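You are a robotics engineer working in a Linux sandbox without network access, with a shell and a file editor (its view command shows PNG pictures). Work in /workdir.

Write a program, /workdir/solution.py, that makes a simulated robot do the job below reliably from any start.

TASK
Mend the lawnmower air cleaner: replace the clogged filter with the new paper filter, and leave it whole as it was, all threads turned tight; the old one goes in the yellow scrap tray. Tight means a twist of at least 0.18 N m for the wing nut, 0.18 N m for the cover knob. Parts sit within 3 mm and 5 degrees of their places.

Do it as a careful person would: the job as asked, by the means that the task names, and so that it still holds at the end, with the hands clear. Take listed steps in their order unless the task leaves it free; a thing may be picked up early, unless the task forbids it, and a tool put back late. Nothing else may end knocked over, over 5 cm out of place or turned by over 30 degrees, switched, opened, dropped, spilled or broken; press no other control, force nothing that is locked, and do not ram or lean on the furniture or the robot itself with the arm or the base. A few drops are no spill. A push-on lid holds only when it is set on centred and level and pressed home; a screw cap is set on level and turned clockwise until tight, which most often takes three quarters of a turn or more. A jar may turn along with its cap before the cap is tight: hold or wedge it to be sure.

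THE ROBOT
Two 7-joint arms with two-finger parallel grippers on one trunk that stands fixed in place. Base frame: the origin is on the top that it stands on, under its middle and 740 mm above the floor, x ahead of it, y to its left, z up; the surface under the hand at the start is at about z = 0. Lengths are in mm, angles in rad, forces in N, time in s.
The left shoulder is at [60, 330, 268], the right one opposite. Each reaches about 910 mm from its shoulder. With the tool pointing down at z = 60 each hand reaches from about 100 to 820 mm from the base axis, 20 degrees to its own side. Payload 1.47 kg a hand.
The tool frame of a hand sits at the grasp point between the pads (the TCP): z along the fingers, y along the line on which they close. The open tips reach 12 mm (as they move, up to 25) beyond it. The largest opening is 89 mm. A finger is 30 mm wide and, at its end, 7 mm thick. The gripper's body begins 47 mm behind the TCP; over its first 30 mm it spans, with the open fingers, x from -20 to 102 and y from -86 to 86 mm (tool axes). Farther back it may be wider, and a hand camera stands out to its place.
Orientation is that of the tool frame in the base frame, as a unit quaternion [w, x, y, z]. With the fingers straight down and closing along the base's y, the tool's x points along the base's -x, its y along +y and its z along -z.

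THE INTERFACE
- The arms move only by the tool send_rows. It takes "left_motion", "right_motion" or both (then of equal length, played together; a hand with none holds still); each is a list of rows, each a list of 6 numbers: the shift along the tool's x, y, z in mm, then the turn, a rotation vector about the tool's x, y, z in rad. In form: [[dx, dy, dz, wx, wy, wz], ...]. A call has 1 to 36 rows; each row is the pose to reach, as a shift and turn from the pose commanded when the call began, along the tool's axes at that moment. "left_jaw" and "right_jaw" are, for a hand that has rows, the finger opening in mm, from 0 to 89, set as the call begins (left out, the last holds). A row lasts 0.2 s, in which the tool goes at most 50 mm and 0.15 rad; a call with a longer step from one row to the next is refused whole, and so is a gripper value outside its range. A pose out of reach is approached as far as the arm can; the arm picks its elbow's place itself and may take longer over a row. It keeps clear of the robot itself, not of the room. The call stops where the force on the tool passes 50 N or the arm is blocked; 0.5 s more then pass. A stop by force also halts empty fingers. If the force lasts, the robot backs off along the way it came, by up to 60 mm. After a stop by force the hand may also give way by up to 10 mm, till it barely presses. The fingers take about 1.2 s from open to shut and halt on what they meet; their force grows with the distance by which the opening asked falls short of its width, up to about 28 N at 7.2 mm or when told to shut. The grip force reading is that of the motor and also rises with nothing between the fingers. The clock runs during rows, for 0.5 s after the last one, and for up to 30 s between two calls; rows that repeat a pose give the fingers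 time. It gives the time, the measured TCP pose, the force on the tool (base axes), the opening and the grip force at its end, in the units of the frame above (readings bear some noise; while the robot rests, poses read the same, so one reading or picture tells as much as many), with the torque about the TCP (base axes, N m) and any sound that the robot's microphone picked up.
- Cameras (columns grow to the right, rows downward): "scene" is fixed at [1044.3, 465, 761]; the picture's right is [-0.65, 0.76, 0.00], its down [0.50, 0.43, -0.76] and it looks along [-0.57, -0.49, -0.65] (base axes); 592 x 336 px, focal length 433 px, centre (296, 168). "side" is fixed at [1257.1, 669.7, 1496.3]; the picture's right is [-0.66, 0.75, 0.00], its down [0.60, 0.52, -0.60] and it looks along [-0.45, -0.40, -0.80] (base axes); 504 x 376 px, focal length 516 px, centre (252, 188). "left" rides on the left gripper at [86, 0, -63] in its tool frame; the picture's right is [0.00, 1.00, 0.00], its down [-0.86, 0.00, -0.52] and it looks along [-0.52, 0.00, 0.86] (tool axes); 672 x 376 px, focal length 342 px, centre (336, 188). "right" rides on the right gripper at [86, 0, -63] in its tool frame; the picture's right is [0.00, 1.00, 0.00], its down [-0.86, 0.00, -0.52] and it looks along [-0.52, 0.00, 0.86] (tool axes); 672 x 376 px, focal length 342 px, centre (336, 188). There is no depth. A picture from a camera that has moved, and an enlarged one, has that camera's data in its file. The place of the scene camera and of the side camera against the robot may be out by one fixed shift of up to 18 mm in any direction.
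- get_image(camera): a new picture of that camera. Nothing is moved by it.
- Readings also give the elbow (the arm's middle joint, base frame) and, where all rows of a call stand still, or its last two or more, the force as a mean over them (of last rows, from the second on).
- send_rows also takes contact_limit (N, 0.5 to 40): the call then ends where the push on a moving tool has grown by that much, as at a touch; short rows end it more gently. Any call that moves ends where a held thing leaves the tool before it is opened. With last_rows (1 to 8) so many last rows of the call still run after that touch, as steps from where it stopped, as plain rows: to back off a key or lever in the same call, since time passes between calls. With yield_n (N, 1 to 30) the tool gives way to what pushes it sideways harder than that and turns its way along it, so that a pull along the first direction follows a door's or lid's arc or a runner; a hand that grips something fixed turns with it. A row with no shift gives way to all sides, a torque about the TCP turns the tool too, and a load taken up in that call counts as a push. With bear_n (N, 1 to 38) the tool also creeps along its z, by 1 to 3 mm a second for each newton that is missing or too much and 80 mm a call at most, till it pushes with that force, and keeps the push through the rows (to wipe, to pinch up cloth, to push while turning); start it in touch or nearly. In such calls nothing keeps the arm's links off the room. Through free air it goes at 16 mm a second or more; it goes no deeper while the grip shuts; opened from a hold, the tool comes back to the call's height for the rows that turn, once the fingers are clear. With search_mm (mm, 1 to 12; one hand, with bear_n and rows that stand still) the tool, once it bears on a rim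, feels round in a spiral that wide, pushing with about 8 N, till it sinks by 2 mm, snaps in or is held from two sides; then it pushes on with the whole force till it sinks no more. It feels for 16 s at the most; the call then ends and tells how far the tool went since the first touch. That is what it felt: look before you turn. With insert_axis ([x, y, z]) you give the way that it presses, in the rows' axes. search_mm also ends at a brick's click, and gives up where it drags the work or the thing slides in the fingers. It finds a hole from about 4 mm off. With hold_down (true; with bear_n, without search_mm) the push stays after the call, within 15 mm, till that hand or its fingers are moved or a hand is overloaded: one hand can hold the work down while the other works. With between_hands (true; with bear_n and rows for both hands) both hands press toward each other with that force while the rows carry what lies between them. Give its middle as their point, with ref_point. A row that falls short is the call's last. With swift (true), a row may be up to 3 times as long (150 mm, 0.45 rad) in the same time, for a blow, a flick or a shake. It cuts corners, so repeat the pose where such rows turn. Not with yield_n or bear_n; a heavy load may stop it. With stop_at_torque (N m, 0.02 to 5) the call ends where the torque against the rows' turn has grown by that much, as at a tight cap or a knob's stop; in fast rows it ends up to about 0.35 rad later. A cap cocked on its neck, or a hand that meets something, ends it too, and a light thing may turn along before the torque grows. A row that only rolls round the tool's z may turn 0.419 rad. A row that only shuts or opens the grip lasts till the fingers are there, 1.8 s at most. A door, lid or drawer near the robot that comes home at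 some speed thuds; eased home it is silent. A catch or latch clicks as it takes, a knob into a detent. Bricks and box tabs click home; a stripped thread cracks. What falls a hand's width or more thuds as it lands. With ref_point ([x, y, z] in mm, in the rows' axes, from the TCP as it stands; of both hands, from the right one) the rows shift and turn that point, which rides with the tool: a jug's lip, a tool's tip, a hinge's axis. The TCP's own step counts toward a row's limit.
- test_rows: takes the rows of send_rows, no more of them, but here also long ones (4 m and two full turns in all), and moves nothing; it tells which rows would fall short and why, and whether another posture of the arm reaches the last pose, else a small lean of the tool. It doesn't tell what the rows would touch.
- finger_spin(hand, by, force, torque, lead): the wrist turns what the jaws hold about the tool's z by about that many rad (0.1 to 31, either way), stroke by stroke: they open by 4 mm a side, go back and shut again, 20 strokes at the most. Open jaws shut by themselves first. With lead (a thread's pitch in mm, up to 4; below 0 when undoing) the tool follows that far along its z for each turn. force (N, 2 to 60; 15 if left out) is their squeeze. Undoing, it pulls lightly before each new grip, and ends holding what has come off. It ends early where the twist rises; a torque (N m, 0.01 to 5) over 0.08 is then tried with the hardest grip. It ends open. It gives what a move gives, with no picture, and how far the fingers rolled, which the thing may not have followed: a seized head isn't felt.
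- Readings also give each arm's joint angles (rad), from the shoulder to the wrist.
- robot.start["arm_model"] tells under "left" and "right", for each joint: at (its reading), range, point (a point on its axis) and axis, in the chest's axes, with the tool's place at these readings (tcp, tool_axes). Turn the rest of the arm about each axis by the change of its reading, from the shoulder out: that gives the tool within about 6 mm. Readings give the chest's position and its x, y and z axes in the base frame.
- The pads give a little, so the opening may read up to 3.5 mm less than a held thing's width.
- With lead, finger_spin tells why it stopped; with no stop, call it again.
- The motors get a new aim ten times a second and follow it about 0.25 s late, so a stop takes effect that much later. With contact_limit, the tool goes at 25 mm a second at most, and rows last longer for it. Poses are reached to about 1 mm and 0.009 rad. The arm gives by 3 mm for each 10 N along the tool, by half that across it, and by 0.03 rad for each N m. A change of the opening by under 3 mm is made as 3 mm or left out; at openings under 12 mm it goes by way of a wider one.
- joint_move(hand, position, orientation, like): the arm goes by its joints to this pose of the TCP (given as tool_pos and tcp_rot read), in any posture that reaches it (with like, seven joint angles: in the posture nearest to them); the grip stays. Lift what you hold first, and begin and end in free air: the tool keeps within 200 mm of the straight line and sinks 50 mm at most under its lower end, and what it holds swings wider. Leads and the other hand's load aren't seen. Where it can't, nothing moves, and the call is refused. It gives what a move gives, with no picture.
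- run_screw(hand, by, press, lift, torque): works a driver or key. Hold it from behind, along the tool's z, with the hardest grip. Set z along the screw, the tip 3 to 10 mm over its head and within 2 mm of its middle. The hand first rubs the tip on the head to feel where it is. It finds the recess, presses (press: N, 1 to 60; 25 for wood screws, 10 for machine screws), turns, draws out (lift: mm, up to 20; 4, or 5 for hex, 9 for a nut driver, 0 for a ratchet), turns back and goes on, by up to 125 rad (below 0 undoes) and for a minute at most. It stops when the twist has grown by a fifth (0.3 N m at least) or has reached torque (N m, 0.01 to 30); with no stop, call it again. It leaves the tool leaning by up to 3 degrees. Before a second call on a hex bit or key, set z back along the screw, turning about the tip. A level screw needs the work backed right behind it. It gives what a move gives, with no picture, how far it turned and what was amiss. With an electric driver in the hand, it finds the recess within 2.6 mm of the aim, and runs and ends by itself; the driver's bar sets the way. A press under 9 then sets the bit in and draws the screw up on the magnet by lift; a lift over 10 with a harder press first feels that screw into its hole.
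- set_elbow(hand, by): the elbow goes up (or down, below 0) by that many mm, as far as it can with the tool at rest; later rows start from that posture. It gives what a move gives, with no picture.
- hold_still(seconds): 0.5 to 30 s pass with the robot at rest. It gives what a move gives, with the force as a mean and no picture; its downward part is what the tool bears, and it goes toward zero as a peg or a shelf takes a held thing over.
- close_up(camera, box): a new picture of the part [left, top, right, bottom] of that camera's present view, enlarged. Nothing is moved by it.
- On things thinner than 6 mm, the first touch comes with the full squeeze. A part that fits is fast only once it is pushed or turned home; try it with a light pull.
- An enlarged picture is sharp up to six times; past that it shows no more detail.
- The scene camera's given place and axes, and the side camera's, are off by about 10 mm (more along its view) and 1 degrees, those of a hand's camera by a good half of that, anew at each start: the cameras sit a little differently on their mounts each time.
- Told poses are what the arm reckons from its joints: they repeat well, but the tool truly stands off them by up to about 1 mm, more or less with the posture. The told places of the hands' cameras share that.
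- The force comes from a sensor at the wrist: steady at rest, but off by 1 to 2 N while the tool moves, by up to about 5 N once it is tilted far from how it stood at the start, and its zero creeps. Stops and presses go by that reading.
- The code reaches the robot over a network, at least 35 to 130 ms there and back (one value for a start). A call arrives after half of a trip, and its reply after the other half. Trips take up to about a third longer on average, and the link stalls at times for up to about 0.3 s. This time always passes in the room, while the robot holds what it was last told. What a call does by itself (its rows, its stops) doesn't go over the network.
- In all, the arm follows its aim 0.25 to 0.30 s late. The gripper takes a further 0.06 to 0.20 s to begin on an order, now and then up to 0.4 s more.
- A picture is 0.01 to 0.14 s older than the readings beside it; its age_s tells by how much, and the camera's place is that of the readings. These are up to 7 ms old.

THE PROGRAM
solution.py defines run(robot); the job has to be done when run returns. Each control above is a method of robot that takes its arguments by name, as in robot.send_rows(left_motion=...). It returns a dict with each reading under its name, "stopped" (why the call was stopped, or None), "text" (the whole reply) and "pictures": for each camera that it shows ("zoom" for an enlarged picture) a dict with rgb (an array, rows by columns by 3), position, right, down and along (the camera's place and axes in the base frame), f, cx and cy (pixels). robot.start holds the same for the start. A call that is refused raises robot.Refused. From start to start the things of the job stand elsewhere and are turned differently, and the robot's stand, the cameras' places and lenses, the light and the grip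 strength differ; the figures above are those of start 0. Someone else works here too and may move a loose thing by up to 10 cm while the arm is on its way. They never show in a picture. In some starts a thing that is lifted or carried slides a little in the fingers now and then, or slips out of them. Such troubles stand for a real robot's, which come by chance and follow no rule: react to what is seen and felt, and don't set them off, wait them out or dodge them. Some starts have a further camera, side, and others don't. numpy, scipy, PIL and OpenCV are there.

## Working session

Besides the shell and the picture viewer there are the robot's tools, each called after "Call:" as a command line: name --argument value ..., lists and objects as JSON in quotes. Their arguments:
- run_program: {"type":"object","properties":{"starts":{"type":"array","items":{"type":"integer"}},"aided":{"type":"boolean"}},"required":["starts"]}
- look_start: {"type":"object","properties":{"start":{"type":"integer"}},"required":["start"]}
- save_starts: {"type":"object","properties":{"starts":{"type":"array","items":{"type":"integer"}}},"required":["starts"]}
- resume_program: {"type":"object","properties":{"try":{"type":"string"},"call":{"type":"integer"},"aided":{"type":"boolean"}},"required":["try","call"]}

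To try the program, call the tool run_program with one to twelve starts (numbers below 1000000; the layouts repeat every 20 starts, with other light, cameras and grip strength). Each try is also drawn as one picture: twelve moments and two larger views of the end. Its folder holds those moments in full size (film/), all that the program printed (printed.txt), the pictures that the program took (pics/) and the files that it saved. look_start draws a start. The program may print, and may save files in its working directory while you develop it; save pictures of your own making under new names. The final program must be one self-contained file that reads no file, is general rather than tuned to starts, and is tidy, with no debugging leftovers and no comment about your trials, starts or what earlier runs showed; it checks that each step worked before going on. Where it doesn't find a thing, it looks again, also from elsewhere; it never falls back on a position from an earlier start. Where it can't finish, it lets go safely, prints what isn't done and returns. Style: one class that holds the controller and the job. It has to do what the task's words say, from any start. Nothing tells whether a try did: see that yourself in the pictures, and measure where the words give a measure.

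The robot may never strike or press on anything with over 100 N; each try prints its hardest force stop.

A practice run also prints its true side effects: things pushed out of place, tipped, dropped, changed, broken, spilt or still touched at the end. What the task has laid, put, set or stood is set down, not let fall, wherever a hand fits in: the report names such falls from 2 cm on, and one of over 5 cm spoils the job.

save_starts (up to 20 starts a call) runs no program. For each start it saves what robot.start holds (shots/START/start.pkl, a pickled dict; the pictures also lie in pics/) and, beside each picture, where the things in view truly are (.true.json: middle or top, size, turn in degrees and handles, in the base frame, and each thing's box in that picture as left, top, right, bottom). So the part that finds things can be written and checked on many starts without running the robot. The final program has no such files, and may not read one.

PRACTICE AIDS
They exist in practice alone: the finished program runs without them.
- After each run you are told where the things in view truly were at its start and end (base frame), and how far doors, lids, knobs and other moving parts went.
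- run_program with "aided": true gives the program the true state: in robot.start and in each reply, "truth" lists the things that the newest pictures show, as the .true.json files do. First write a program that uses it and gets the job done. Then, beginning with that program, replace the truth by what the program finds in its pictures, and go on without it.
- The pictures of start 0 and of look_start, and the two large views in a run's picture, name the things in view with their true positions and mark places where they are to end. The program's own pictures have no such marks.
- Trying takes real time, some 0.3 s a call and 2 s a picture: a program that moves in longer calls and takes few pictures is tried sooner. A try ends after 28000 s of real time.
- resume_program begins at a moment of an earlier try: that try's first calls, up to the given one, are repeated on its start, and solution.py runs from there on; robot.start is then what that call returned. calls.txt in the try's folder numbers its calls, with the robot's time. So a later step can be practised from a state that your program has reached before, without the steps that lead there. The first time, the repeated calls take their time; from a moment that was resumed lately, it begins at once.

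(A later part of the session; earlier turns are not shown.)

View /workdir/runs/074_start513/film.png

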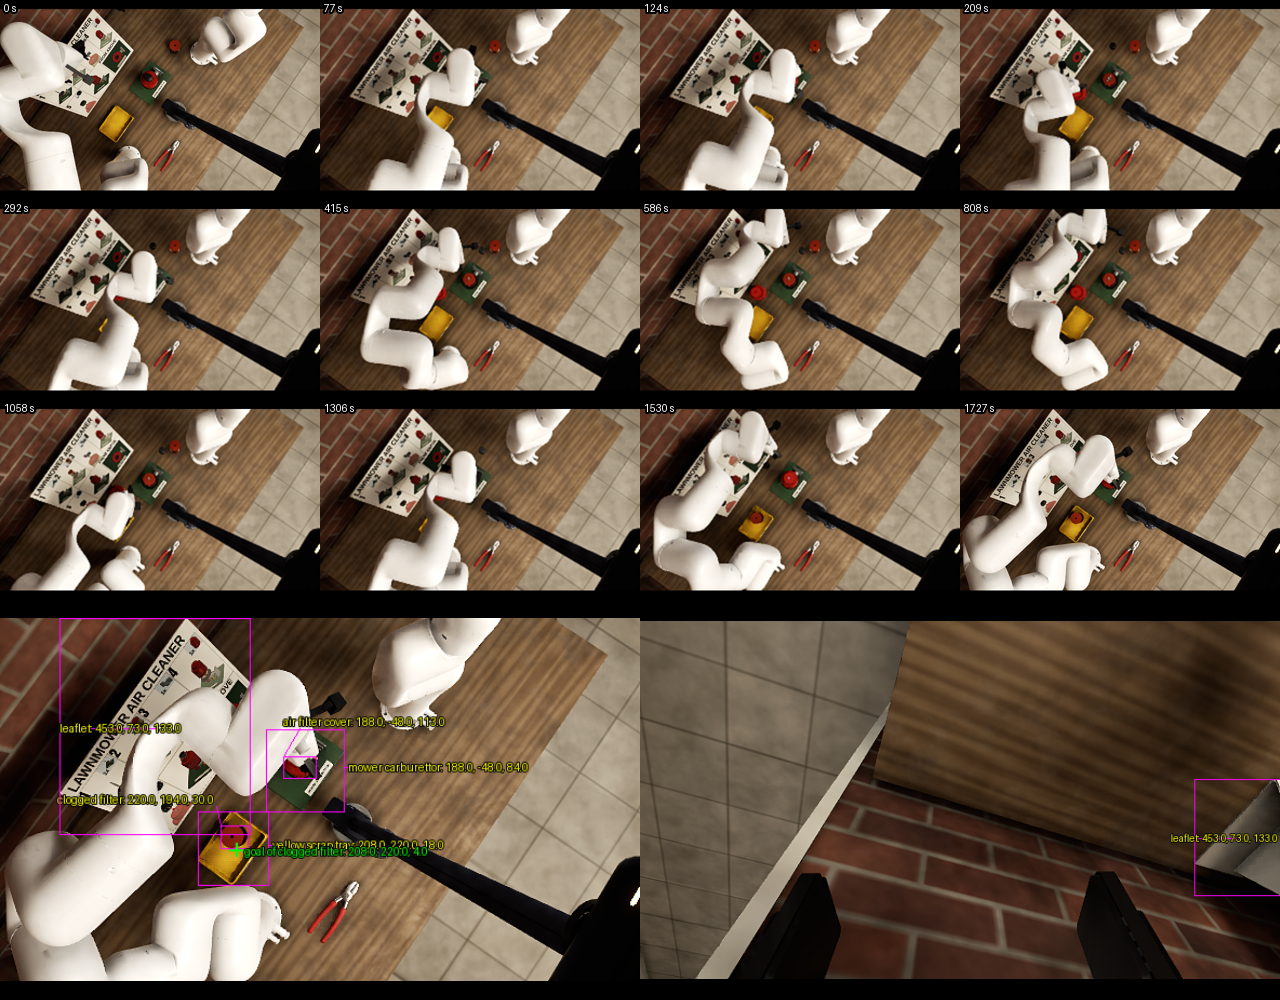

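View /workdir/runs/074_start514/film.png

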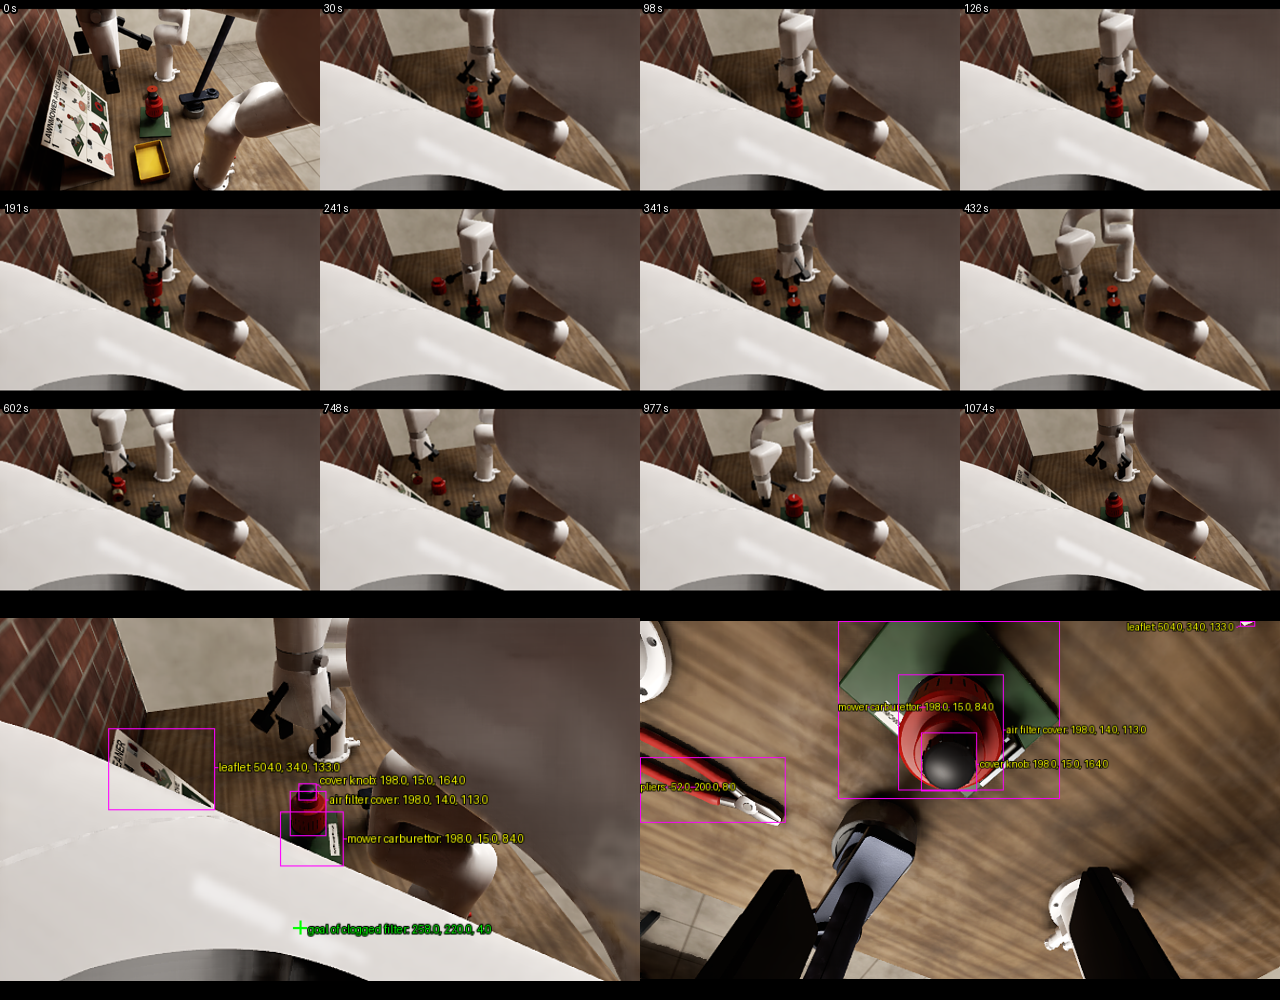

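View /workdir/runs/074_start515/film.png

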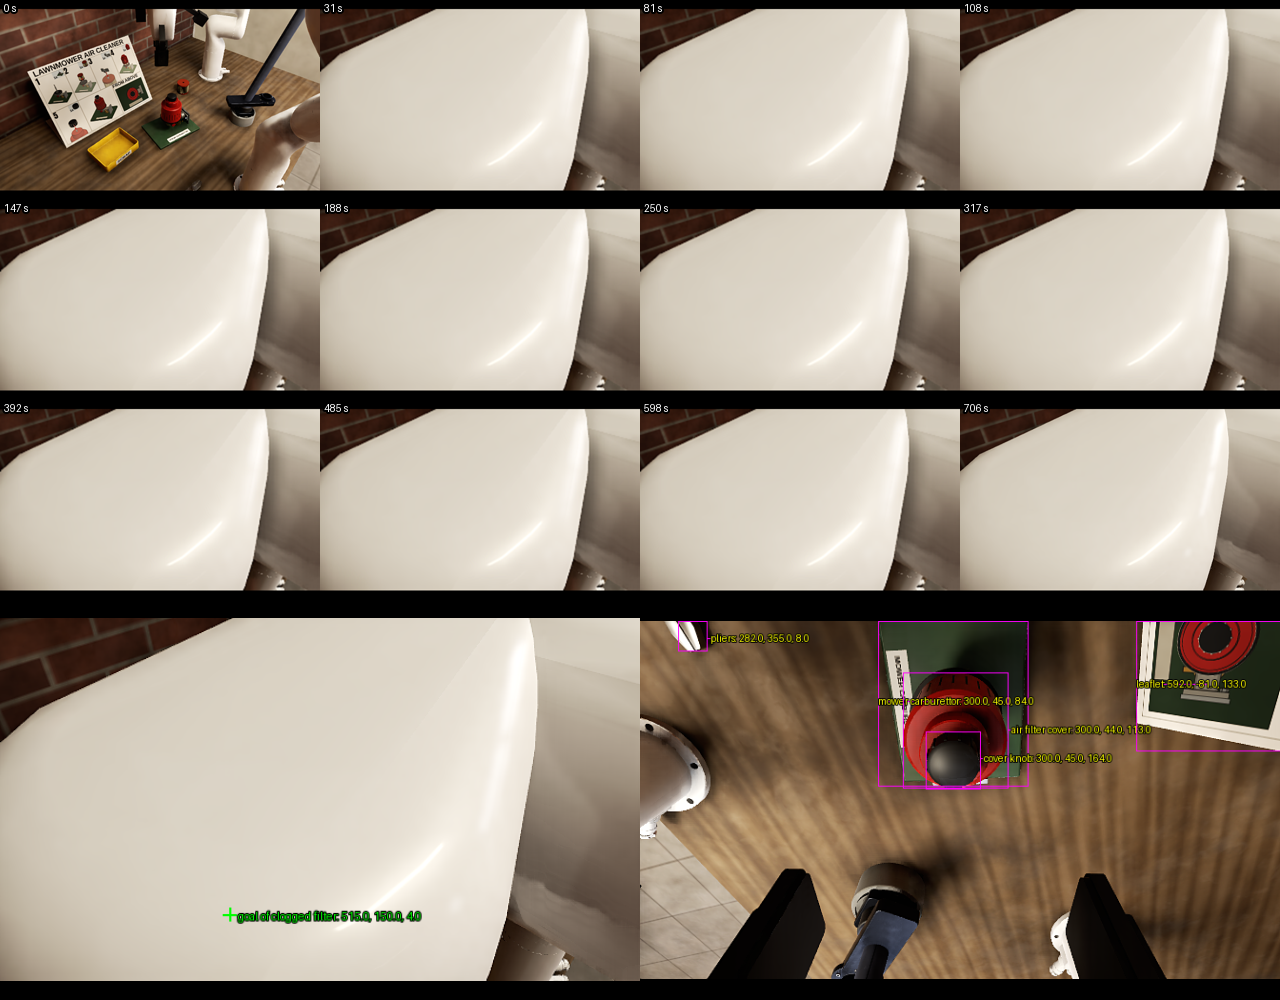

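View /workdir/runs/074_start525/film.png

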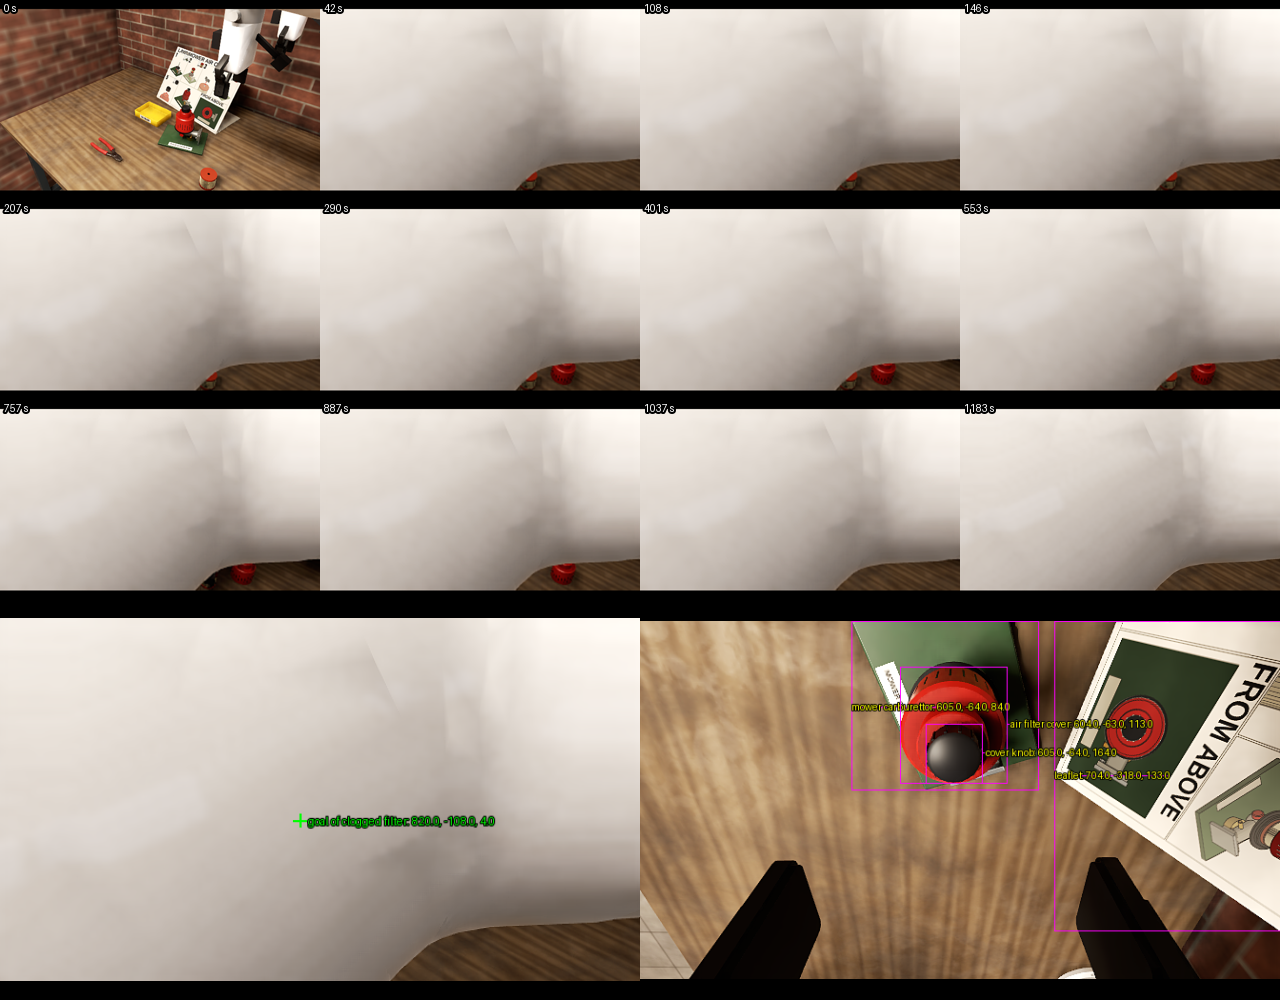

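```bash
cd /workdir && for s in 513 514 515 525; do tail -n 1 runs/074_start$s/calls.txt; done; grep -n "get_image" runs/074_start513/calls.txt | awk '$2>1050' | tr '\n' ';' | cut -c1-1500
```

```text
786 1727.4 s send_rows
503 1073.7 s send_rows
304 706.0 s send_rows
697 1182.5 s send_rows
460:460 1058.2 s get_image;463:463 1063.2 s get_image;466:466 1066.1 s get_image;469:469 1075.3 s get_image;479:479 1096.6 s get_image;481:481 1104.6 s get_image;483:483 1108.2 s get_image;484:484 1109.0 s get_image;487:487 1115.1 s get_image;490:490 1120.0 s get_image;493:493 1127.6 s get_image;504:504 1154.2 s get_image;507:507 1155.7 s get_image;516:516 1172.3 s get_image;518:518 1176.0 s get_image;527:527 1192.2 s get_image;532:532 1201.8 s get_image;535:535 1207.2 s get_image;548:548 1233.0 s get_image;552:552 1236.0 s get_image;558:558 1250.8 s get_image;565:565 1263.3 s get_image;568:568 1267.7 s get_image;574:574 1282.6 s get_image;623:623 1398.2 s get_image;629:629 1409.7 s get_image;635:635 1420.0 s get_image;638:638 1426.1 s get_image;641:641 1429.6 s get_image;644:644 1435.7 s get_image;647:647 1439.5 s get_image;650:650 1446.7 s get_image;653:653 1452.6 s get_image;656:656 1460.4 s get_image;669:669 1485.3 s get_image;672:672 1489.1 s get_image;681:681 1505.0 s get_image;683:683 1510.3 s get_image;684:684 1510.8 s get_image;687:687 1515.3 s get_image;691:691 1524.0 s get_image;694:694 1530.4 s get_image;697:697 1535.4 s get_image;710:710 1564.4 s get_image;713:713 1570.5 s get_image;716:716 1574.2 s get_image;731:731 1603.6 s get_image;734:734 1609.8 s get_image;737:737 1613.5 s get_image;740:740 1616.3 s get_image;746:746 1629.8 s get_image;
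```

```bash
cd /workdir && cmp solution.py runs/074_start512/solution.py && echo same && cp solution.py final_solution_backup.py && wc solution.py && ls runs | tail -15 && for s in 513 514 515 525; do echo == $s; tail -3 runs/074_start$s/calls.txt | cut -c1-300; cat runs/074_start$s/printed.txt | cut -c1-200; done
```

```text
same
 1492 11361 87891 solution.py
072_start435
072_start505
073_start505
074_start512
074_start513
074_start514
074_start515
074_start516
074_start517
074_start518
074_start519
074_start520
074_start521
074_start522
074_start525
== 513
784 1725.1 s send_rows
785 1726.2 s send_rows
786 1727.4 s send_rows
Trouble: the nut slipped out of the fingers.
Trouble: the grip missed the nut.
Trouble: the grip missed the nut.
Trouble: the grip missed the nut.
Trouble: the nut slipped out of the fingers.
The nut is tight at 0.51 N m.
Trouble: the knob slipped out of the fingers.
The knob is tight at 0.34 N m.
The new filter is fitted, both threads are tight and the old filter is in the tray.
== 514
501 1070.8 s send_rows
502 1072.0 s send_rows
503 1073.7 s send_rows
Trouble: the nut slipped out of the fingers.
Trouble: a pose was out of reach.
Trouble: the new filter slipped out of the fingers.
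Trouble: the carburettor could not be located.
Trouble: the new filter slipped out of the fingers.
The nut is tight at 0.33 N m.
The knob is tight at 0.36 N m.
The new filter is fitted, both threads are tight and the old filter is in the tray.
== 515
302 702.9 s send_rows
303 704.2 s send_rows
304 706.0 s send_rows
The nut is tight at 0.37 N m.
The knob is tight at 0.35 N m.
The new filter is fitted, both threads are tight and the old filter is in the tray.
== 525
695 1180.0 s send_rows
696 1181.2 s send_rows
697 1182.5 s send_rows
Trouble: the nut slipped out of the fingers.
Trouble: the nut slipped out of the fingers.
The nut is tight at 0.37 N m.
Trouble: the knob slipped out of the fingers.
The knob is tight at 0.32 N m.
The new filter is fitted, both threads are tight and the old filter is in the tray.
```

```bash
cd /workdir && sed -n 1,420p solution.py
```

```text
"""Replace the filter of a lawnmower air cleaner.

Lengths are in mm and angles in rad. A thing's pose is (x, y, heading, tip, floor): where its middle
is, how it is turned, how far its axis is tipped from upright, and the height that it rests on.
A hand's roll is its turn about the tool's axis, counted from "camera pointing away from the shoulder".
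"""
import contextlib
import itertools

import cv2
import numpy as np
from scipy.optimize import minimize
from scipy.spatial.transform import Rotation

PI = np.pi
UP = np.array([0.0, 0.0, 1.0])
DOWN = np.diag([1.0, -1.0, -1.0])
HANDS = ("left", "right")
OTHER = {"left": "right", "right": "left"}


def wrap(angle):
    return (angle + PI) % (2 * PI) - PI


def turn(heading, tip=0.0):
    """Rotation by tip about y, then by heading about z."""
    c, s, ct, st = np.cos(heading), np.sin(heading), np.cos(tip), np.sin(tip)
    return np.array([[c * ct, -s, c * st], [s * ct, c, s * st], [-st, 0, ct]])


def at(xy, z):
    return np.array([xy[0], xy[1], z], float)


def lathe(*rings):
    """Points on a solid of revolution, from (radius, height) pairs."""
    a = np.linspace(0, 2 * PI, 32, endpoint=False)
    return np.concatenate([np.column_stack([r * np.cos(a), r * np.sin(a), 0 * a + z]) for r, z in rings])


def block(xs, ys, zs):
    return np.array([(x, y, z) for x in xs for y in ys for z in zs], float)


# seat: height of its foot on the carburettor; rest: how high over the seat it stops when merely put on the stud;
# width: where it is gripped for fitting; pitch: of its thread; tips: how far its axis can be from upright once it has fallen.
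PARTS = {
    "old filter": dict(radius=28, height=52, seat=78, rest=0, width=56, opening=74, tips=[0.22, PI / 2]),
    "new filter": dict(radius=28, height=52, seat=78, rest=0, width=56, opening=78, tips=[0.22, PI / 2, PI]),
    "nut": dict(radius=17, height=14, seat=130, rest=7.5, width=15.6, opening=46, pitch=1.25, tips=[PI / 2, -PI / 2, 2.29, PI]),
    "cover": dict(radius=38.5, height=82, seat=72, rest=0, width=47.6, opening=68, tips=[0.2, PI / 2, 2.23, PI]),
    "knob": dict(radius=17, height=19, seat=154, rest=4.6, width=33.5, opening=48, pitch=1.0, tips=[0.42, PI / 2]),
}
# Ways to grip a part, the one for fitting it first: the jaws' directions, how high on it they pinch, and its width there.
RING, ENDS = lathe((1, 0)), np.array([UP, -UP])
GRIPS = {
    "old filter": [(RING, 45, 56), (ENDS, 26, 52)],
    "new filter": [(RING, 41, 56), (ENDS, 26, 52)],
    "nut": [(RING[::16], 7, 15.6), (RING[8::16], 8, 34), (ENDS, 7, 14), (RING[2::4], 7, 32)],
    "cover": [(RING, 76, 47.6), (RING[::2], 20, 76.5), (RING[::2], 45, 76.5)],
    "knob": [(RING, 9.5, 33.5), (ENDS, 9.5, 19)],
}
BASE, STUD_TOP = 78, 168  # heights of the stud's foot and top
PERCH = 60  # what rests higher than this is up on the carburettor
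FINGER = 24  # from the TCP to the fingertips
CLEAR = 2.3  # how far the fingertips stay above what a low part stands on
TOPPLE = 0.95  # a low part that is let go more tipped than this does not fall upright
TIGHT = 0.32  # N m, well over the least that is asked
PLAIN_POSTURE = np.array([0.5, -0.43, 0.0, 1.98, 0.0, 1.59, 0.0])  # joint angles: elbow up, fingers down

# What things look like: a colour, and convex pieces with how much of that colour each shows.
FILTER = [(1, lathe((28, 0), (28, 5))), (0, lathe((27, 5), (27, 46.2))), (1, lathe((28, 46.2), (28, 52))),
          (1, lathe((28, 52))), (0, lathe((4.4, 52.1))), (0, lathe((12, -0.1)))]
SHAPES = {
    "old filter": ("red", FILTER),
    "new filter": ("red", FILTER),
    "nut": ("grey", [(0.6, lathe((8.1, 0), (8.1, 6.7))), (1, lathe((8.1, 6.7))), (0.3, lathe((4.2, 6.8))),
                     *[(value, block((-1.7, 1.7), (7 * s, 16.4 * s), zs))
                       for s in (-1, 1) for value, zs in ((0.6, (3, 12)), (1, (11.5, 12.6)))]]),
    "cover": ("red", [(1, lathe((38.1, 0), (38.1, 59), (35.3, 62.8))), (1, lathe((35.3, 62.8))),
                      (1, lathe((24.1, 62.8), (24.1, 80), (23.1, 82))), (1, lathe((23.1, 82))),
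                      (0, lathe((3.4, 82.1))), (0, lathe((35.5, -0.1)))]),
    "knob": ("black", [(1, lathe((16.6, 0), (16.6, 16.7))), (1, lathe((16.6, 16.7), (3, 19)))]),
    "carburettor": ("green", [(1, block((-95, 95), (-69.5, 69.5), (0, 9.6))), (1, lathe((41, 70), (41, 76)))]),
    "stud": ("grey", [(0.6, lathe((r, low), (r, high)))
                      for r, low, high in ((4, 0, 48), (4, 52, 60), (2.5, 60, 76), (2.5, 76, 90))]),
    "tray": ("yellow", [(1, np.vstack([block((-70, 70), (-50, 50), [0]), block((-75, 75), (-55, 55), [35])]))]),
    "leaflet": ("white", [(1, np.vstack([block(np.linspace(-210, 210, 9), [154 * s - 96], [265 * s])
                                         for s in np.linspace(0, 1, 7)]))]),
}
CORNERS = {name: np.vstack([points for _, points in pieces]) for name, (_, pieces) in SHAPES.items()}
CORNERS["nut"] = np.vstack([CORNERS["nut"], block((-2, 2), (-17, 17), [14])])
SIZES = {name: np.ptp(points, axis=0).max() for name, points in CORNERS.items()}
# The rest of the carburettor: bracket, barrel, bowl, filter base and stud; and the label on its plate.
PLATE = 12
BODY = [block((58, 76), (-29, 29), (PLATE, 72)), block((-15, 60), (-14, 14), (32, 68)), lathe((16, 14), (16, 40)) + (35, 0, 0),
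        lathe((43, 68), (43, 78)), lathe((6, 78), (6, STUD_TOP))]
LABEL = block((-52, 52), (-68, -45), [PLATE])
TRAY_WALLS = [block(xs, ys, (10, 37)) for s in (-1, 1) for xs, ys in (((-76, 76), (50 * s, 57 * s)), ((70 * s, 77 * s), (-56, 56)))]
EASEL = np.vstack([CORNERS["leaflet"], block(np.linspace(-216, 216, 9), (-96, 0, 100), [0])])
MAST = [lathe((50, 0), (50, 90)), block((-115, 76), (-35, 35), (85, 110)), lathe(*[(22, z) for z in range(100, 700, 60)])]
BENCH = np.stack(np.meshgrid(np.arange(-150, 1000, 10.0), np.arange(-800, 800, 10.0), indexing="ij"), axis=-1)


class Job:
    """The controller and the job. A step that goes wrong raises RuntimeError and is tried again."""

    def __init__(self, robot):
        self.robot = robot
        self.mishaps = RuntimeError, ValueError, LookupError, robot.Refused
        self.state = dict(robot.start)
        chest = np.array(robot.start["chest position"])
        self.shoulder = {hand: chest + robot.start["arm_model"][hand]["point"][1] for hand in HANDS}
        self.aim = {hand: self.tool(hand) for hand in HANDS}  # the poses last commanded
        self.mount = {camera: np.zeros(6) for camera in robot.start["pictures"]}  # shift and turn from its told place
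        self.main = self.hand = "right"  # the hand that works on the stud, and the hand in use
        self.stack = ["old filter", "nut", "cover", "knob"]  # what is on the stud, from below
        self.places = {}  # poses of the other things
        self.unsure = {}  # parts that may have fallen or been pushed, and where they were then
        self.astray = None  # a part on the stud that may sit there askew or loose, after a mishap
        self.squeezing = False
        self.held = None
        self.width = 0.0  # the opening at which it is held
        self.grip = None  # the held part's foot and axes in the tool frame
        self.true_grip = False  # whether it is held as was meant, and not just somehow
        self.regrips = 0  # how often it has been set down to get that grip; other grips are tried as this grows
        self.searches = 0  # how often a part has been sought since one was last lifted
        self.released = {}  # the tool's orientation when each part was set down
        self.missed = []  # tool poses from which a part could not be seen, gripped or set down
        self.first_views = []  # the bench before any part was moved
        self.wood = np.zeros(BENCH.shape[:2])  # evidence that the bench is bare
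        self.wall = np.zeros(2), 1000.0  # its normal and its distance from the origin

    # ---- Arm geometry

    def tool(self, hand):
        """A hand's measured position and orientation."""
        w, x, y, z = self.state[hand + "_tcp_rot"]
        return np.array(self.state[hand + "_tool_pos"], float), Rotation.from_quat([x, y, z, w]).as_matrix()

    def tool_at(self, angles):
        """The pose of the hand in use at these joint angles."""
        model = {key: np.array(value) for key, value in self.robot.start["arm_model"][self.hand].items()}
        p, R = model["tcp"], model["tool_axes"].T
        for point, swing in zip(model["point"][::-1], (model["axis"] * (angles - model["at"])[:, None])[::-1]):
            swing = Rotation.from_rotvec(swing).as_matrix()
            p, R = point + swing @ (p - point), swing @ R
        return p + self.state["chest position"], R

    def azimuth(self, hand, p):
        """The direction in which p lies from the hand's shoulder, seen from above."""
        return np.arctan2(p[..., 1] - self.shoulder[hand][1], p[..., 0] - self.shoulder[hand][0])

    def radius(self, hand, p):
        """How far p lies from the hand's shoulder, seen from above."""
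        return np.linalg.norm(p[..., :2] - self.shoulder[hand][:2], axis=-1)

    def axes(self, hand, p, roll, z=-UP):
        """The orientation of a hand at p that has this roll and points along z."""
        x = turn(self.azimuth(hand, p - 200 * z) - roll)[:, 0]
        x = x - x @ z / (1 - z[2]) * (z - UP)
        return np.column_stack([x, np.cross(z, x), z])

    def roll(self, hand, p, R):
        """The roll of a hand at this pose."""
        x, z = R[..., 0], R[..., 2]
        level = x + x[..., 2:] / (1 - z[..., 2:]) * z
        return wrap(self.azimuth(hand, p - 200 * z) - np.arctan2(level[..., 1], level[..., 0]))

    def stretch(self, hand, p, z=-UP):
        """Distance from shoulder to wrist, which can be 649 at the most."""
        out = p - 247 * z - self.shoulder[hand]
        along = (out * z).sum(axis=-1)
        return np.hypot(np.sqrt(np.maximum((out ** 2).sum(axis=-1) - along ** 2, 0)) - 76, along)

    def tilt_for(self, hand, p):
        """The least outward tilt with which the hand reaches p, or None."""
        for tilt in (0, 0.15, 0.3, 0.45, 0.6):
            if self.radius(hand, p) > 200 and self.stretch(hand, p, turn(self.azimuth(hand, p), -tilt) @ -UP) < 630:
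                return tilt
        return None

    # ---- Free space

    def wall_gap(self, p):
        return self.wall[1] - p[..., :2] @ self.wall[0]

    def columns(self, but=None):
        """Obstacles as upright columns (x, y, radius, bottom, top)."""
        columns = [(0, 0, 48, 0, 90), (30, 0, 42, 85, 105), (-70, 0, 42, 0, 125), (0, 0, 20, 0, 900)]
        for hand in HANDS:
            columns += [(*self.shoulder[hand][:2], *size) for size in ((64, 0, 14), (56, 0, 900), (95, 170, 380))]
        for name, pose in self.places.items():
            if name == "leaflet":
                local = [(u, v, 14, 0, min(265, (v + 100) * 1.9))
                         for u in np.linspace(-200, 200, 17) for v in (-86, -66, -46, -20, 10, 45, 85)]
            elif name == "tray":
                local = [(u, v, 4, 0, 35) for u in np.linspace(-72, 72, 11) for v in np.linspace(-52, 52, 8)
                         if abs(u) > 70 or abs(v) > 50] + [(u, 0, 50, 0, 4) for u in (-22, 22)]
            elif name == "carburettor":
                local = [(u, v, 30, 0, PLATE - 2) for u in (-63, -21, 21, 63) for v in (-38, 0, 38)]
                local += [(u, v, 9, 0, PLATE - 2) for u in np.linspace(-87, 87, 13) for v in np.linspace(-62, 62, 9)
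                          if abs(u) > 80 or abs(v) > 55]
                local += [(68, v, 10, 0, 72) for v in (-21, -7, 7, 21)]
                local += [(52, 0, 18, 28, 68), (35, 0, 16, 0, 64), (35, -25, 10, 42, 52)]
                local += [(0, 0, 17, 30, 76), (0, -22, 9, 38, 54), (0, 0, 42, 68, 76), (0, 0, 8, 76, STUD_TOP)]
                local += [(0, 0, PARTS[n]["radius"], 72, PARTS[n]["seat"] + PARTS[n]["height"]) for n in self.stack if n != but]
            else:
                points = np.vstack(self.solids(name, pose))
                local = [(0, 0, np.linalg.norm(points[:, :2] - pose[:2], axis=1).max(), 0, points[:, 2].max())] * (name != but)
            columns += [(*(pose[:2] + turn(pose[2])[:2, :2] @ (u, v)), *size) for u, v, *size in local]
        return np.array(columns, float)

    def balls(self, opening, carried=False):
        """The hand, and what it carries, as balls (x, y, z, radius) in the tool frame."""
        gap, tip = opening / 2, 25 - 13 * (opening / 89) ** 3
        balls = [(0, 0, -125, 45), (0, 0, -185, 48), (0, 0, -247, 60), (86, 0, -66, 20), (55, 0, -85, 18), (-50, 0, -100, 27),
                 (0, -48, -150, 14)]
        for s in (-1, 1):
            balls += [(x, s * (gap + 3), tip - 6, 6) for x in (-9, 0, 9)] + [(x, s * (gap + 6), -3, 9) for x in (-7, 7)]
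            balls += [(0, s * (gap + 11), -24, 16), (0, s * (gap + 21), -55, 20), (0, s * 25, -80, 32)]
        if carried:
            (foot, axes), r, h = self.grip, PARTS[self.held]["radius"], PARTS[self.held]["height"]
            points = np.vstack([lathe((0.6 * r, z))[::4] for z in (0.3 * r, h - 0.3 * r)] + [[0, 0, 0.3 * r]])
            balls += [(*point, 0.45 * r) for point in foot + points @ axes.T]
        return np.array(balls, float)

    def gaps(self, P, R, balls, columns):
        """For each tool pose and ball: its centre, and its distance from the nearest column."""
        centres = P[:, None] + np.einsum("nij,bj->nbi", R, balls[:, :3])
        x, y, z = centres.astype(np.float32).transpose(2, 0, 1)[..., None]
        cx, cy, r, bottom, top = columns.astype(np.float32).T
        across, above = np.hypot(x - cx, y - cy) - r, np.maximum(z - top, bottom - z)
        gap = np.hypot(np.maximum(across, 0), np.maximum(above, 0)) + np.minimum(np.maximum(across, above), 0)
        return centres, gap.min(axis=2) - balls[:, 3]

    def strain(self, hand, P, R, opening, but=None):
        """A cost for each tool pose: near 0 if it is roomy and easy to reach, over 20 if it won't do."""
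        balls, columns, knuckle = self.balls(opening), self.columns(but), min(65, opening / 2 + 30)
        swept = [(x, y, -55 - back, 20) for x, y in ((86, 0), (0, knuckle), (0, -knuckle)) for back in (40, 80)]  # going in and out
        balls = np.vstack([balls, swept])
        centres, gap = self.gaps(P, R, balls, columns)
        gap = np.minimum(gap, np.minimum(self.wall_gap(centres) + 10, 800 - abs(centres[..., 1])) - balls[:, 3])
        gap = np.where(balls[:, 2] < -40, np.minimum(gap, centres[..., 2] - balls[:, 3]) - 5, gap)
        cost = (2 * np.exp(-np.maximum(gap, -40) / 4) + 0.1 * np.exp(-np.maximum(gap, 0) / 30)).sum(axis=1)
        z, roll = R[..., 2], self.roll(hand, P, R)
        lean = np.arccos(np.clip(-z[:, 2], -1, 1))
        cost += lean + 100 * np.maximum(0, abs(roll) - 2.3 + 0.5 * np.minimum(lean, 0.6))
        cost += np.maximum(0, np.maximum(self.stretch(hand, P, z), self.stretch(hand, P - 50 * z, z)) - 632)
        nearest = 285 if self.wall_gap(self.shoulder[hand]) < 250 else 200  # a wrist drawn in sends the elbow backward
        cost += 0.5 * np.maximum(0, nearest - self.radius(hand, P - 247 * z))
        outward = (self.radius(hand, P) - self.radius(hand, P - 100 * z)) / 100
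        cost += 4 * np.maximum(0, outward - 0.35) * (self.radius(hand, P) < 680)  # the wrist may flip over
        cost += 0.3 * np.maximum(0, 230 - self.radius(OTHER[hand], P - 247 * z))
        cost += 0.3 * np.maximum(0, 160 - self.radius(OTHER[hand], P + 86 * R[..., 0] - 63 * z))
        cost += 0.5 * np.maximum(0, 130 - self.wall_gap(P - 322 * z))  # the wrist, once the hand has backed off
        aside = np.cross(self.shoulder[hand] + 250 * UP - P + 247 * z, z)
        aside /= np.linalg.norm(aside, axis=1)[:, None]
        housing = P - 247 * z + 76 * np.cross(z, aside) + 55 * aside  # of the wrist's motor
        cost += 0.5 * np.maximum(0, 60 - self.gaps(housing, R, np.zeros((1, 4)), columns[columns[:, 4] < 300])[1][:, 0])
        if hand == self.hand:  # else the hand in use will make way
            other, wrist = self.aim[OTHER[hand]][0], P - 247 * z
            arm = [P, P - 120 * z] + [wrist + share * (self.shoulder[hand] + 400 * UP - wrist) for share in (0, 0.2, 0.4)]
            cost += 0.3 * np.maximum(0, 190 - np.min([np.hypot(np.linalg.norm((q - other)[:, :2], axis=1),
                                                               2 * np.maximum(0, other[2] - 30 - q[:, 2])) for q in arm], axis=0))
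        for p, S in self.missed:
            cost += 6 * (np.linalg.norm(P - p, axis=1) < 50) * (np.einsum("nij,ij->n", R, S) > 2.9)
        return cost + 0.03 * abs(roll - self.roll(hand, *self.aim[hand]))

    def meets_other(self, poses):
        """Whether these poses take the hand in use too near the other one."""
        (p, R), balls = self.aim[OTHER[self.hand]], self.balls(89)
        (x, y, z), r = (p + balls[:, :3] @ R.T).T, balls[:, 3]
        P, R = map(np.array, zip(self.aim[self.hand], *poses))
        gap = self.gaps(P, R, self.balls(89, bool(self.held)), np.column_stack([x, y, r, z - r, z + r]))[1].min(axis=1)
        return gap.min() < min(15, gap[0] - 1)

    def free_spots(self, name, hands):
        """A few (cost, place) pairs on the bare bench where these hands can set the part down."""
        grid, columns = BENCH.reshape(-1, 2), self.columns(name)
        room = np.linalg.norm(grid[:, None] - columns[:, :2], axis=2) - columns[:, 2] - 35 * (columns[:, 4] > 70)
        bare = 10 * cv2.distanceTransform((self.wood > 0.2).astype(np.uint8), cv2.DIST_L2, 5).ravel()
        room = np.minimum.reduce([room.min(axis=1), bare + 10, self.wall_gap(grid) - 120]) - PARTS[name]["radius"]
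        cost = np.linalg.norm(grid - self.places["carburettor"][:2], axis=1)
        cost += 6 * np.maximum(0, 60 - room) + 30 * np.maximum(0, 25 - room)
        cost += 8 * np.maximum(0, 170 - grid[:, 0]) + 3 * np.maximum(0, abs(grid[:, 1]) - 330)
        for hand in hands:
            r = self.radius(hand, grid)
            cost += 5 * np.maximum(0, np.maximum(280 - r, r - 590))
            cost += 5 * np.maximum(0, 260 - self.radius(OTHER[hand], grid))
        cost += 5 * np.maximum(0, 240 - np.linalg.norm(grid - self.aim[OTHER[self.hand]][0][:2], axis=1))
        spots = []
        for _ in range(6):
            best = np.argmin(cost)
            spots.append((cost[best] / 150, at(grid[best], 0)))
            cost[np.linalg.norm(grid - grid[best], axis=1) < 70] = np.inf
        return [(cost - spots[0][0], spot) for cost, spot in spots]

    def shun(self, spot):
        """Set nothing down here again."""
        self.wood[np.linalg.norm(BENCH - spot[:2], axis=2) < 30] = -1

    # ---- Moving

    def order(self, control, **arguments):
        """Call a control of the robot and keep its readings."""
        reply = getattr(self.robot, control)(**arguments)
        self.state.update(reply)
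        return reply

    def rows(self, poses):
        """Poses as rows for the hand in use."""
        (p0, R0), rows = self.aim[self.hand], [np.zeros(6)]
        for p, R in poses:
            swing = Rotation.from_matrix(R0.T @ R).as_rotvec()
            if np.linalg.norm(swing - rows[-1][3:]) > PI:  # past half a turn: go on the same way round
                swing *= 1 - 2 * PI / np.linalg.norm(swing)
            rows.append(np.append(R0.T @ (p - p0), swing))
        return {self.hand + "_motion": np.round(rows[1:], 5).tolist()}

    def play(self, poses, jaw=None, **limits):
        """Take the hand in use through these poses; returns why it stopped short, or None."""
        steps = []
        for (p, R), (q, S) in zip([self.aim[self.hand]] + poses, poses):
            swing, shift = Rotation.from_matrix(R.T @ S).as_rotvec(), np.linalg.norm(q - p)
            only_rolls = shift < 0.95 and np.linalg.norm(swing[:2]) < 0.03
            n = int(max(shift / 49, np.linalg.norm(swing) / (0.41 if only_rolls else 0.148))) + 1
            steps += [(p + (q - p) * i / n, R @ Rotation.from_rotvec(swing * i / n).as_matrix()) for i in range(1, n + 1)]
        if jaw is not None:
            limits[self.hand + "_jaw"], self.squeezing = float(jaw), jaw == 0
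        for i in range(0, len(steps), 36):
            reply = self.order("send_rows", **self.rows(steps[i:i + 36]), **limits)
            p, R = steps[i:i + 36][-1]
            self.aim[self.hand] = at(p, self.tool(self.hand)[0][2]) if "bear_n" in limits else p, R
            if reply["stopped"] or "out of reach" in reply["text"]:
                self.aim[self.hand] = self.tool(self.hand)
                if self.held and "left the tool" in reply["text"]:
                    raise RuntimeError(f"the {self.held} slipped out of the fingers")
                return reply["stopped"] or "a pose was out of reach"
        return None

    def route(self, way, R, step):
        """Poses through the points of a way, turning to R on its longest level leg and keeping within reach."""
        hand = self.hand
        start, R0 = self.aim[hand]
        ends = np.array([[self.roll(hand, start, R0), *R0[:, 2]], [self.roll(hand, way[-1], R), *R[:, 2]]])
        farthest = max(638, self.stretch(hand, start, R0[:, 2]) + 1, self.stretch(hand, way[-1], R[:, 2]) + 1)
        spans = [np.linalg.norm((b - a)[:2]) for a, b in zip([start] + way, way)]
        turning = int(np.argmax(spans)) if max(spans) > 5 else (len(way) - 1) // 2
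        t, poses = np.linspace(0, 1, 100), []
        for leg, end in enumerate(way):
            line = start + np.outer(t, end - start)
            attitude = ends[0] + np.outer(np.clip(t + leg - turning, 0, 1), ends[1] - ends[0])
            roll, z = attitude[:, 0], attitude[:, 1:] / np.linalg.norm(attitude[:, 1:], axis=1)[:, None]
            for centre, keep in ((np.zeros(2), 190), (self.shoulder[OTHER[hand]][:2], 290), (self.shoulder[hand][:2], 300)):
                out = line[:, :2] - centre
                r = np.linalg.norm(out, axis=1)
                line[:, :2] += out * np.maximum(0, np.minimum(r[0] + t * (r[-1] - r[0]), keep) / r - 1)[:, None]
            for _ in range(3):
                line[:, :2] -= out / r[:, None] * np.maximum(0, self.stretch(hand, line, z) - farthest)[:, None]
            swing = np.hypot(np.diff(np.unwrap(self.azimuth(hand, line - 200 * z)) - roll), np.linalg.norm(np.diff(z, axis=0), axis=1))
            limit = 0.38 if np.linalg.norm(end - start) < 2 and z[:, 2].max() < -0.9998 else 0.135
            rows = np.append(0, np.cumsum(np.maximum(np.linalg.norm(np.diff(line, axis=0), axis=1) / step, swing / limit) + 1e-9))
            n = int(np.ceil(rows[-1]))
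            for done in np.append(np.arange(0.5, n), n) / n if n > 1 else [1]:
                v = np.array([np.interp(done * rows[-1], rows, c) for c in np.column_stack([line, roll, z]).T])
                poses.append((v[:3], self.axes(hand, v[:3], v[3], v[4:] / np.linalg.norm(v[4:]))))
            start = end
        return poses

    def travel(self, way, R=None, jaw=None, step=None):
        """Follow a way through free air; if something stops the arm, it backs off and that goal is shunned from then on."""
        hand, start = self.hand, self.aim[self.hand]
        poses = self.route(way, start[1] if R is None else R, step or (25 if self.held else 45))
        if self.meets_other(poses):
            self.missed.append(poses[-1])
            raise RuntimeError("the other hand is in the way")
        room = self.wall_gap(self.shoulder[hand])
        at_a_time = max(4, int(room / 42)) if room < 450 else len(poses)
        for i in range(0, len(poses), at_a_time):
            self.mind_elbow()
            stop = self.play(poses[i:i + at_a_time], jaw)
            if stop:
                self.missed.append(poses[-1])
                if "out of reach" in stop:
                    self.go_home()
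                else:
                    p, R = self.aim[hand]
                    done = np.argmin([np.linalg.norm(q - p) + 100 * np.linalg.norm(S - R) for q, S in poses])
                    self.play(([start] + poses[:done])[:-6:-1])
                raise RuntimeError(stop)
        (p, R), (q, S) = self.aim[hand], self.tool(hand)
        self.aim[hand] = p + 0.4 * (q - p), Rotation.from_rotvec(0.4 * Rotation.from_matrix(S @ R.T).as_rotvec()).as_matrix() @ R

    def mind_elbow(self):
        """Swing the elbow away from the wall when it has drifted near it."""
        hand, shoulder = self.hand, self.shoulder[self.hand]
        p, R = self.aim[hand]
        side = turn(self.azimuth(hand, p))[:, 1]
        side = side * np.sign(self.wall_gap(shoulder + side) - self.wall_gap(shoulder))
        wrist = p - 247 * R[:, 2] - shoulder
        for _ in range(3):
            elbow = np.array(self.state[hand + "_elbow"])
            away, bend = (elbow - shoulder) @ side, np.linalg.norm(np.cross(elbow - shoulder, wrist)) / np.linalg.norm(wrist)
            if self.wall_gap(elbow) > (220 if away < 0 else 280) or away > min(120, 0.7 * bend):
                return
            self.order("set_elbow", hand=hand, by=-30 if away > 0 else 60)

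    def way_to(self, p, R, opening):
        """Up, across and down to p, as low as clears everything; first down, if the other hand is in the way up here."""
        start = self.aim[self.hand][0]
        columns = self.columns(self.held)
        balls = self.balls(max(opening, self.state[self.hand + "_gripper_width"]), bool(self.held))
        for lowest in (max(start[2], p[2]), p[2]):
            for z in np.arange(lowest, 900, 12):
                way = [at(start, z)] * int(abs(z - start[2]) > 1) + [at(p, z)] + [p] * int(z > p[2] + 1)
                poses = self.route(way, R, 25)
                level = [pose for pose in poses if abs(pose[0][2] - z) < 1.1]
                centres, gap = self.gaps(*map(np.array, zip(*level)), balls, columns[columns[:, 4] < 300])
```

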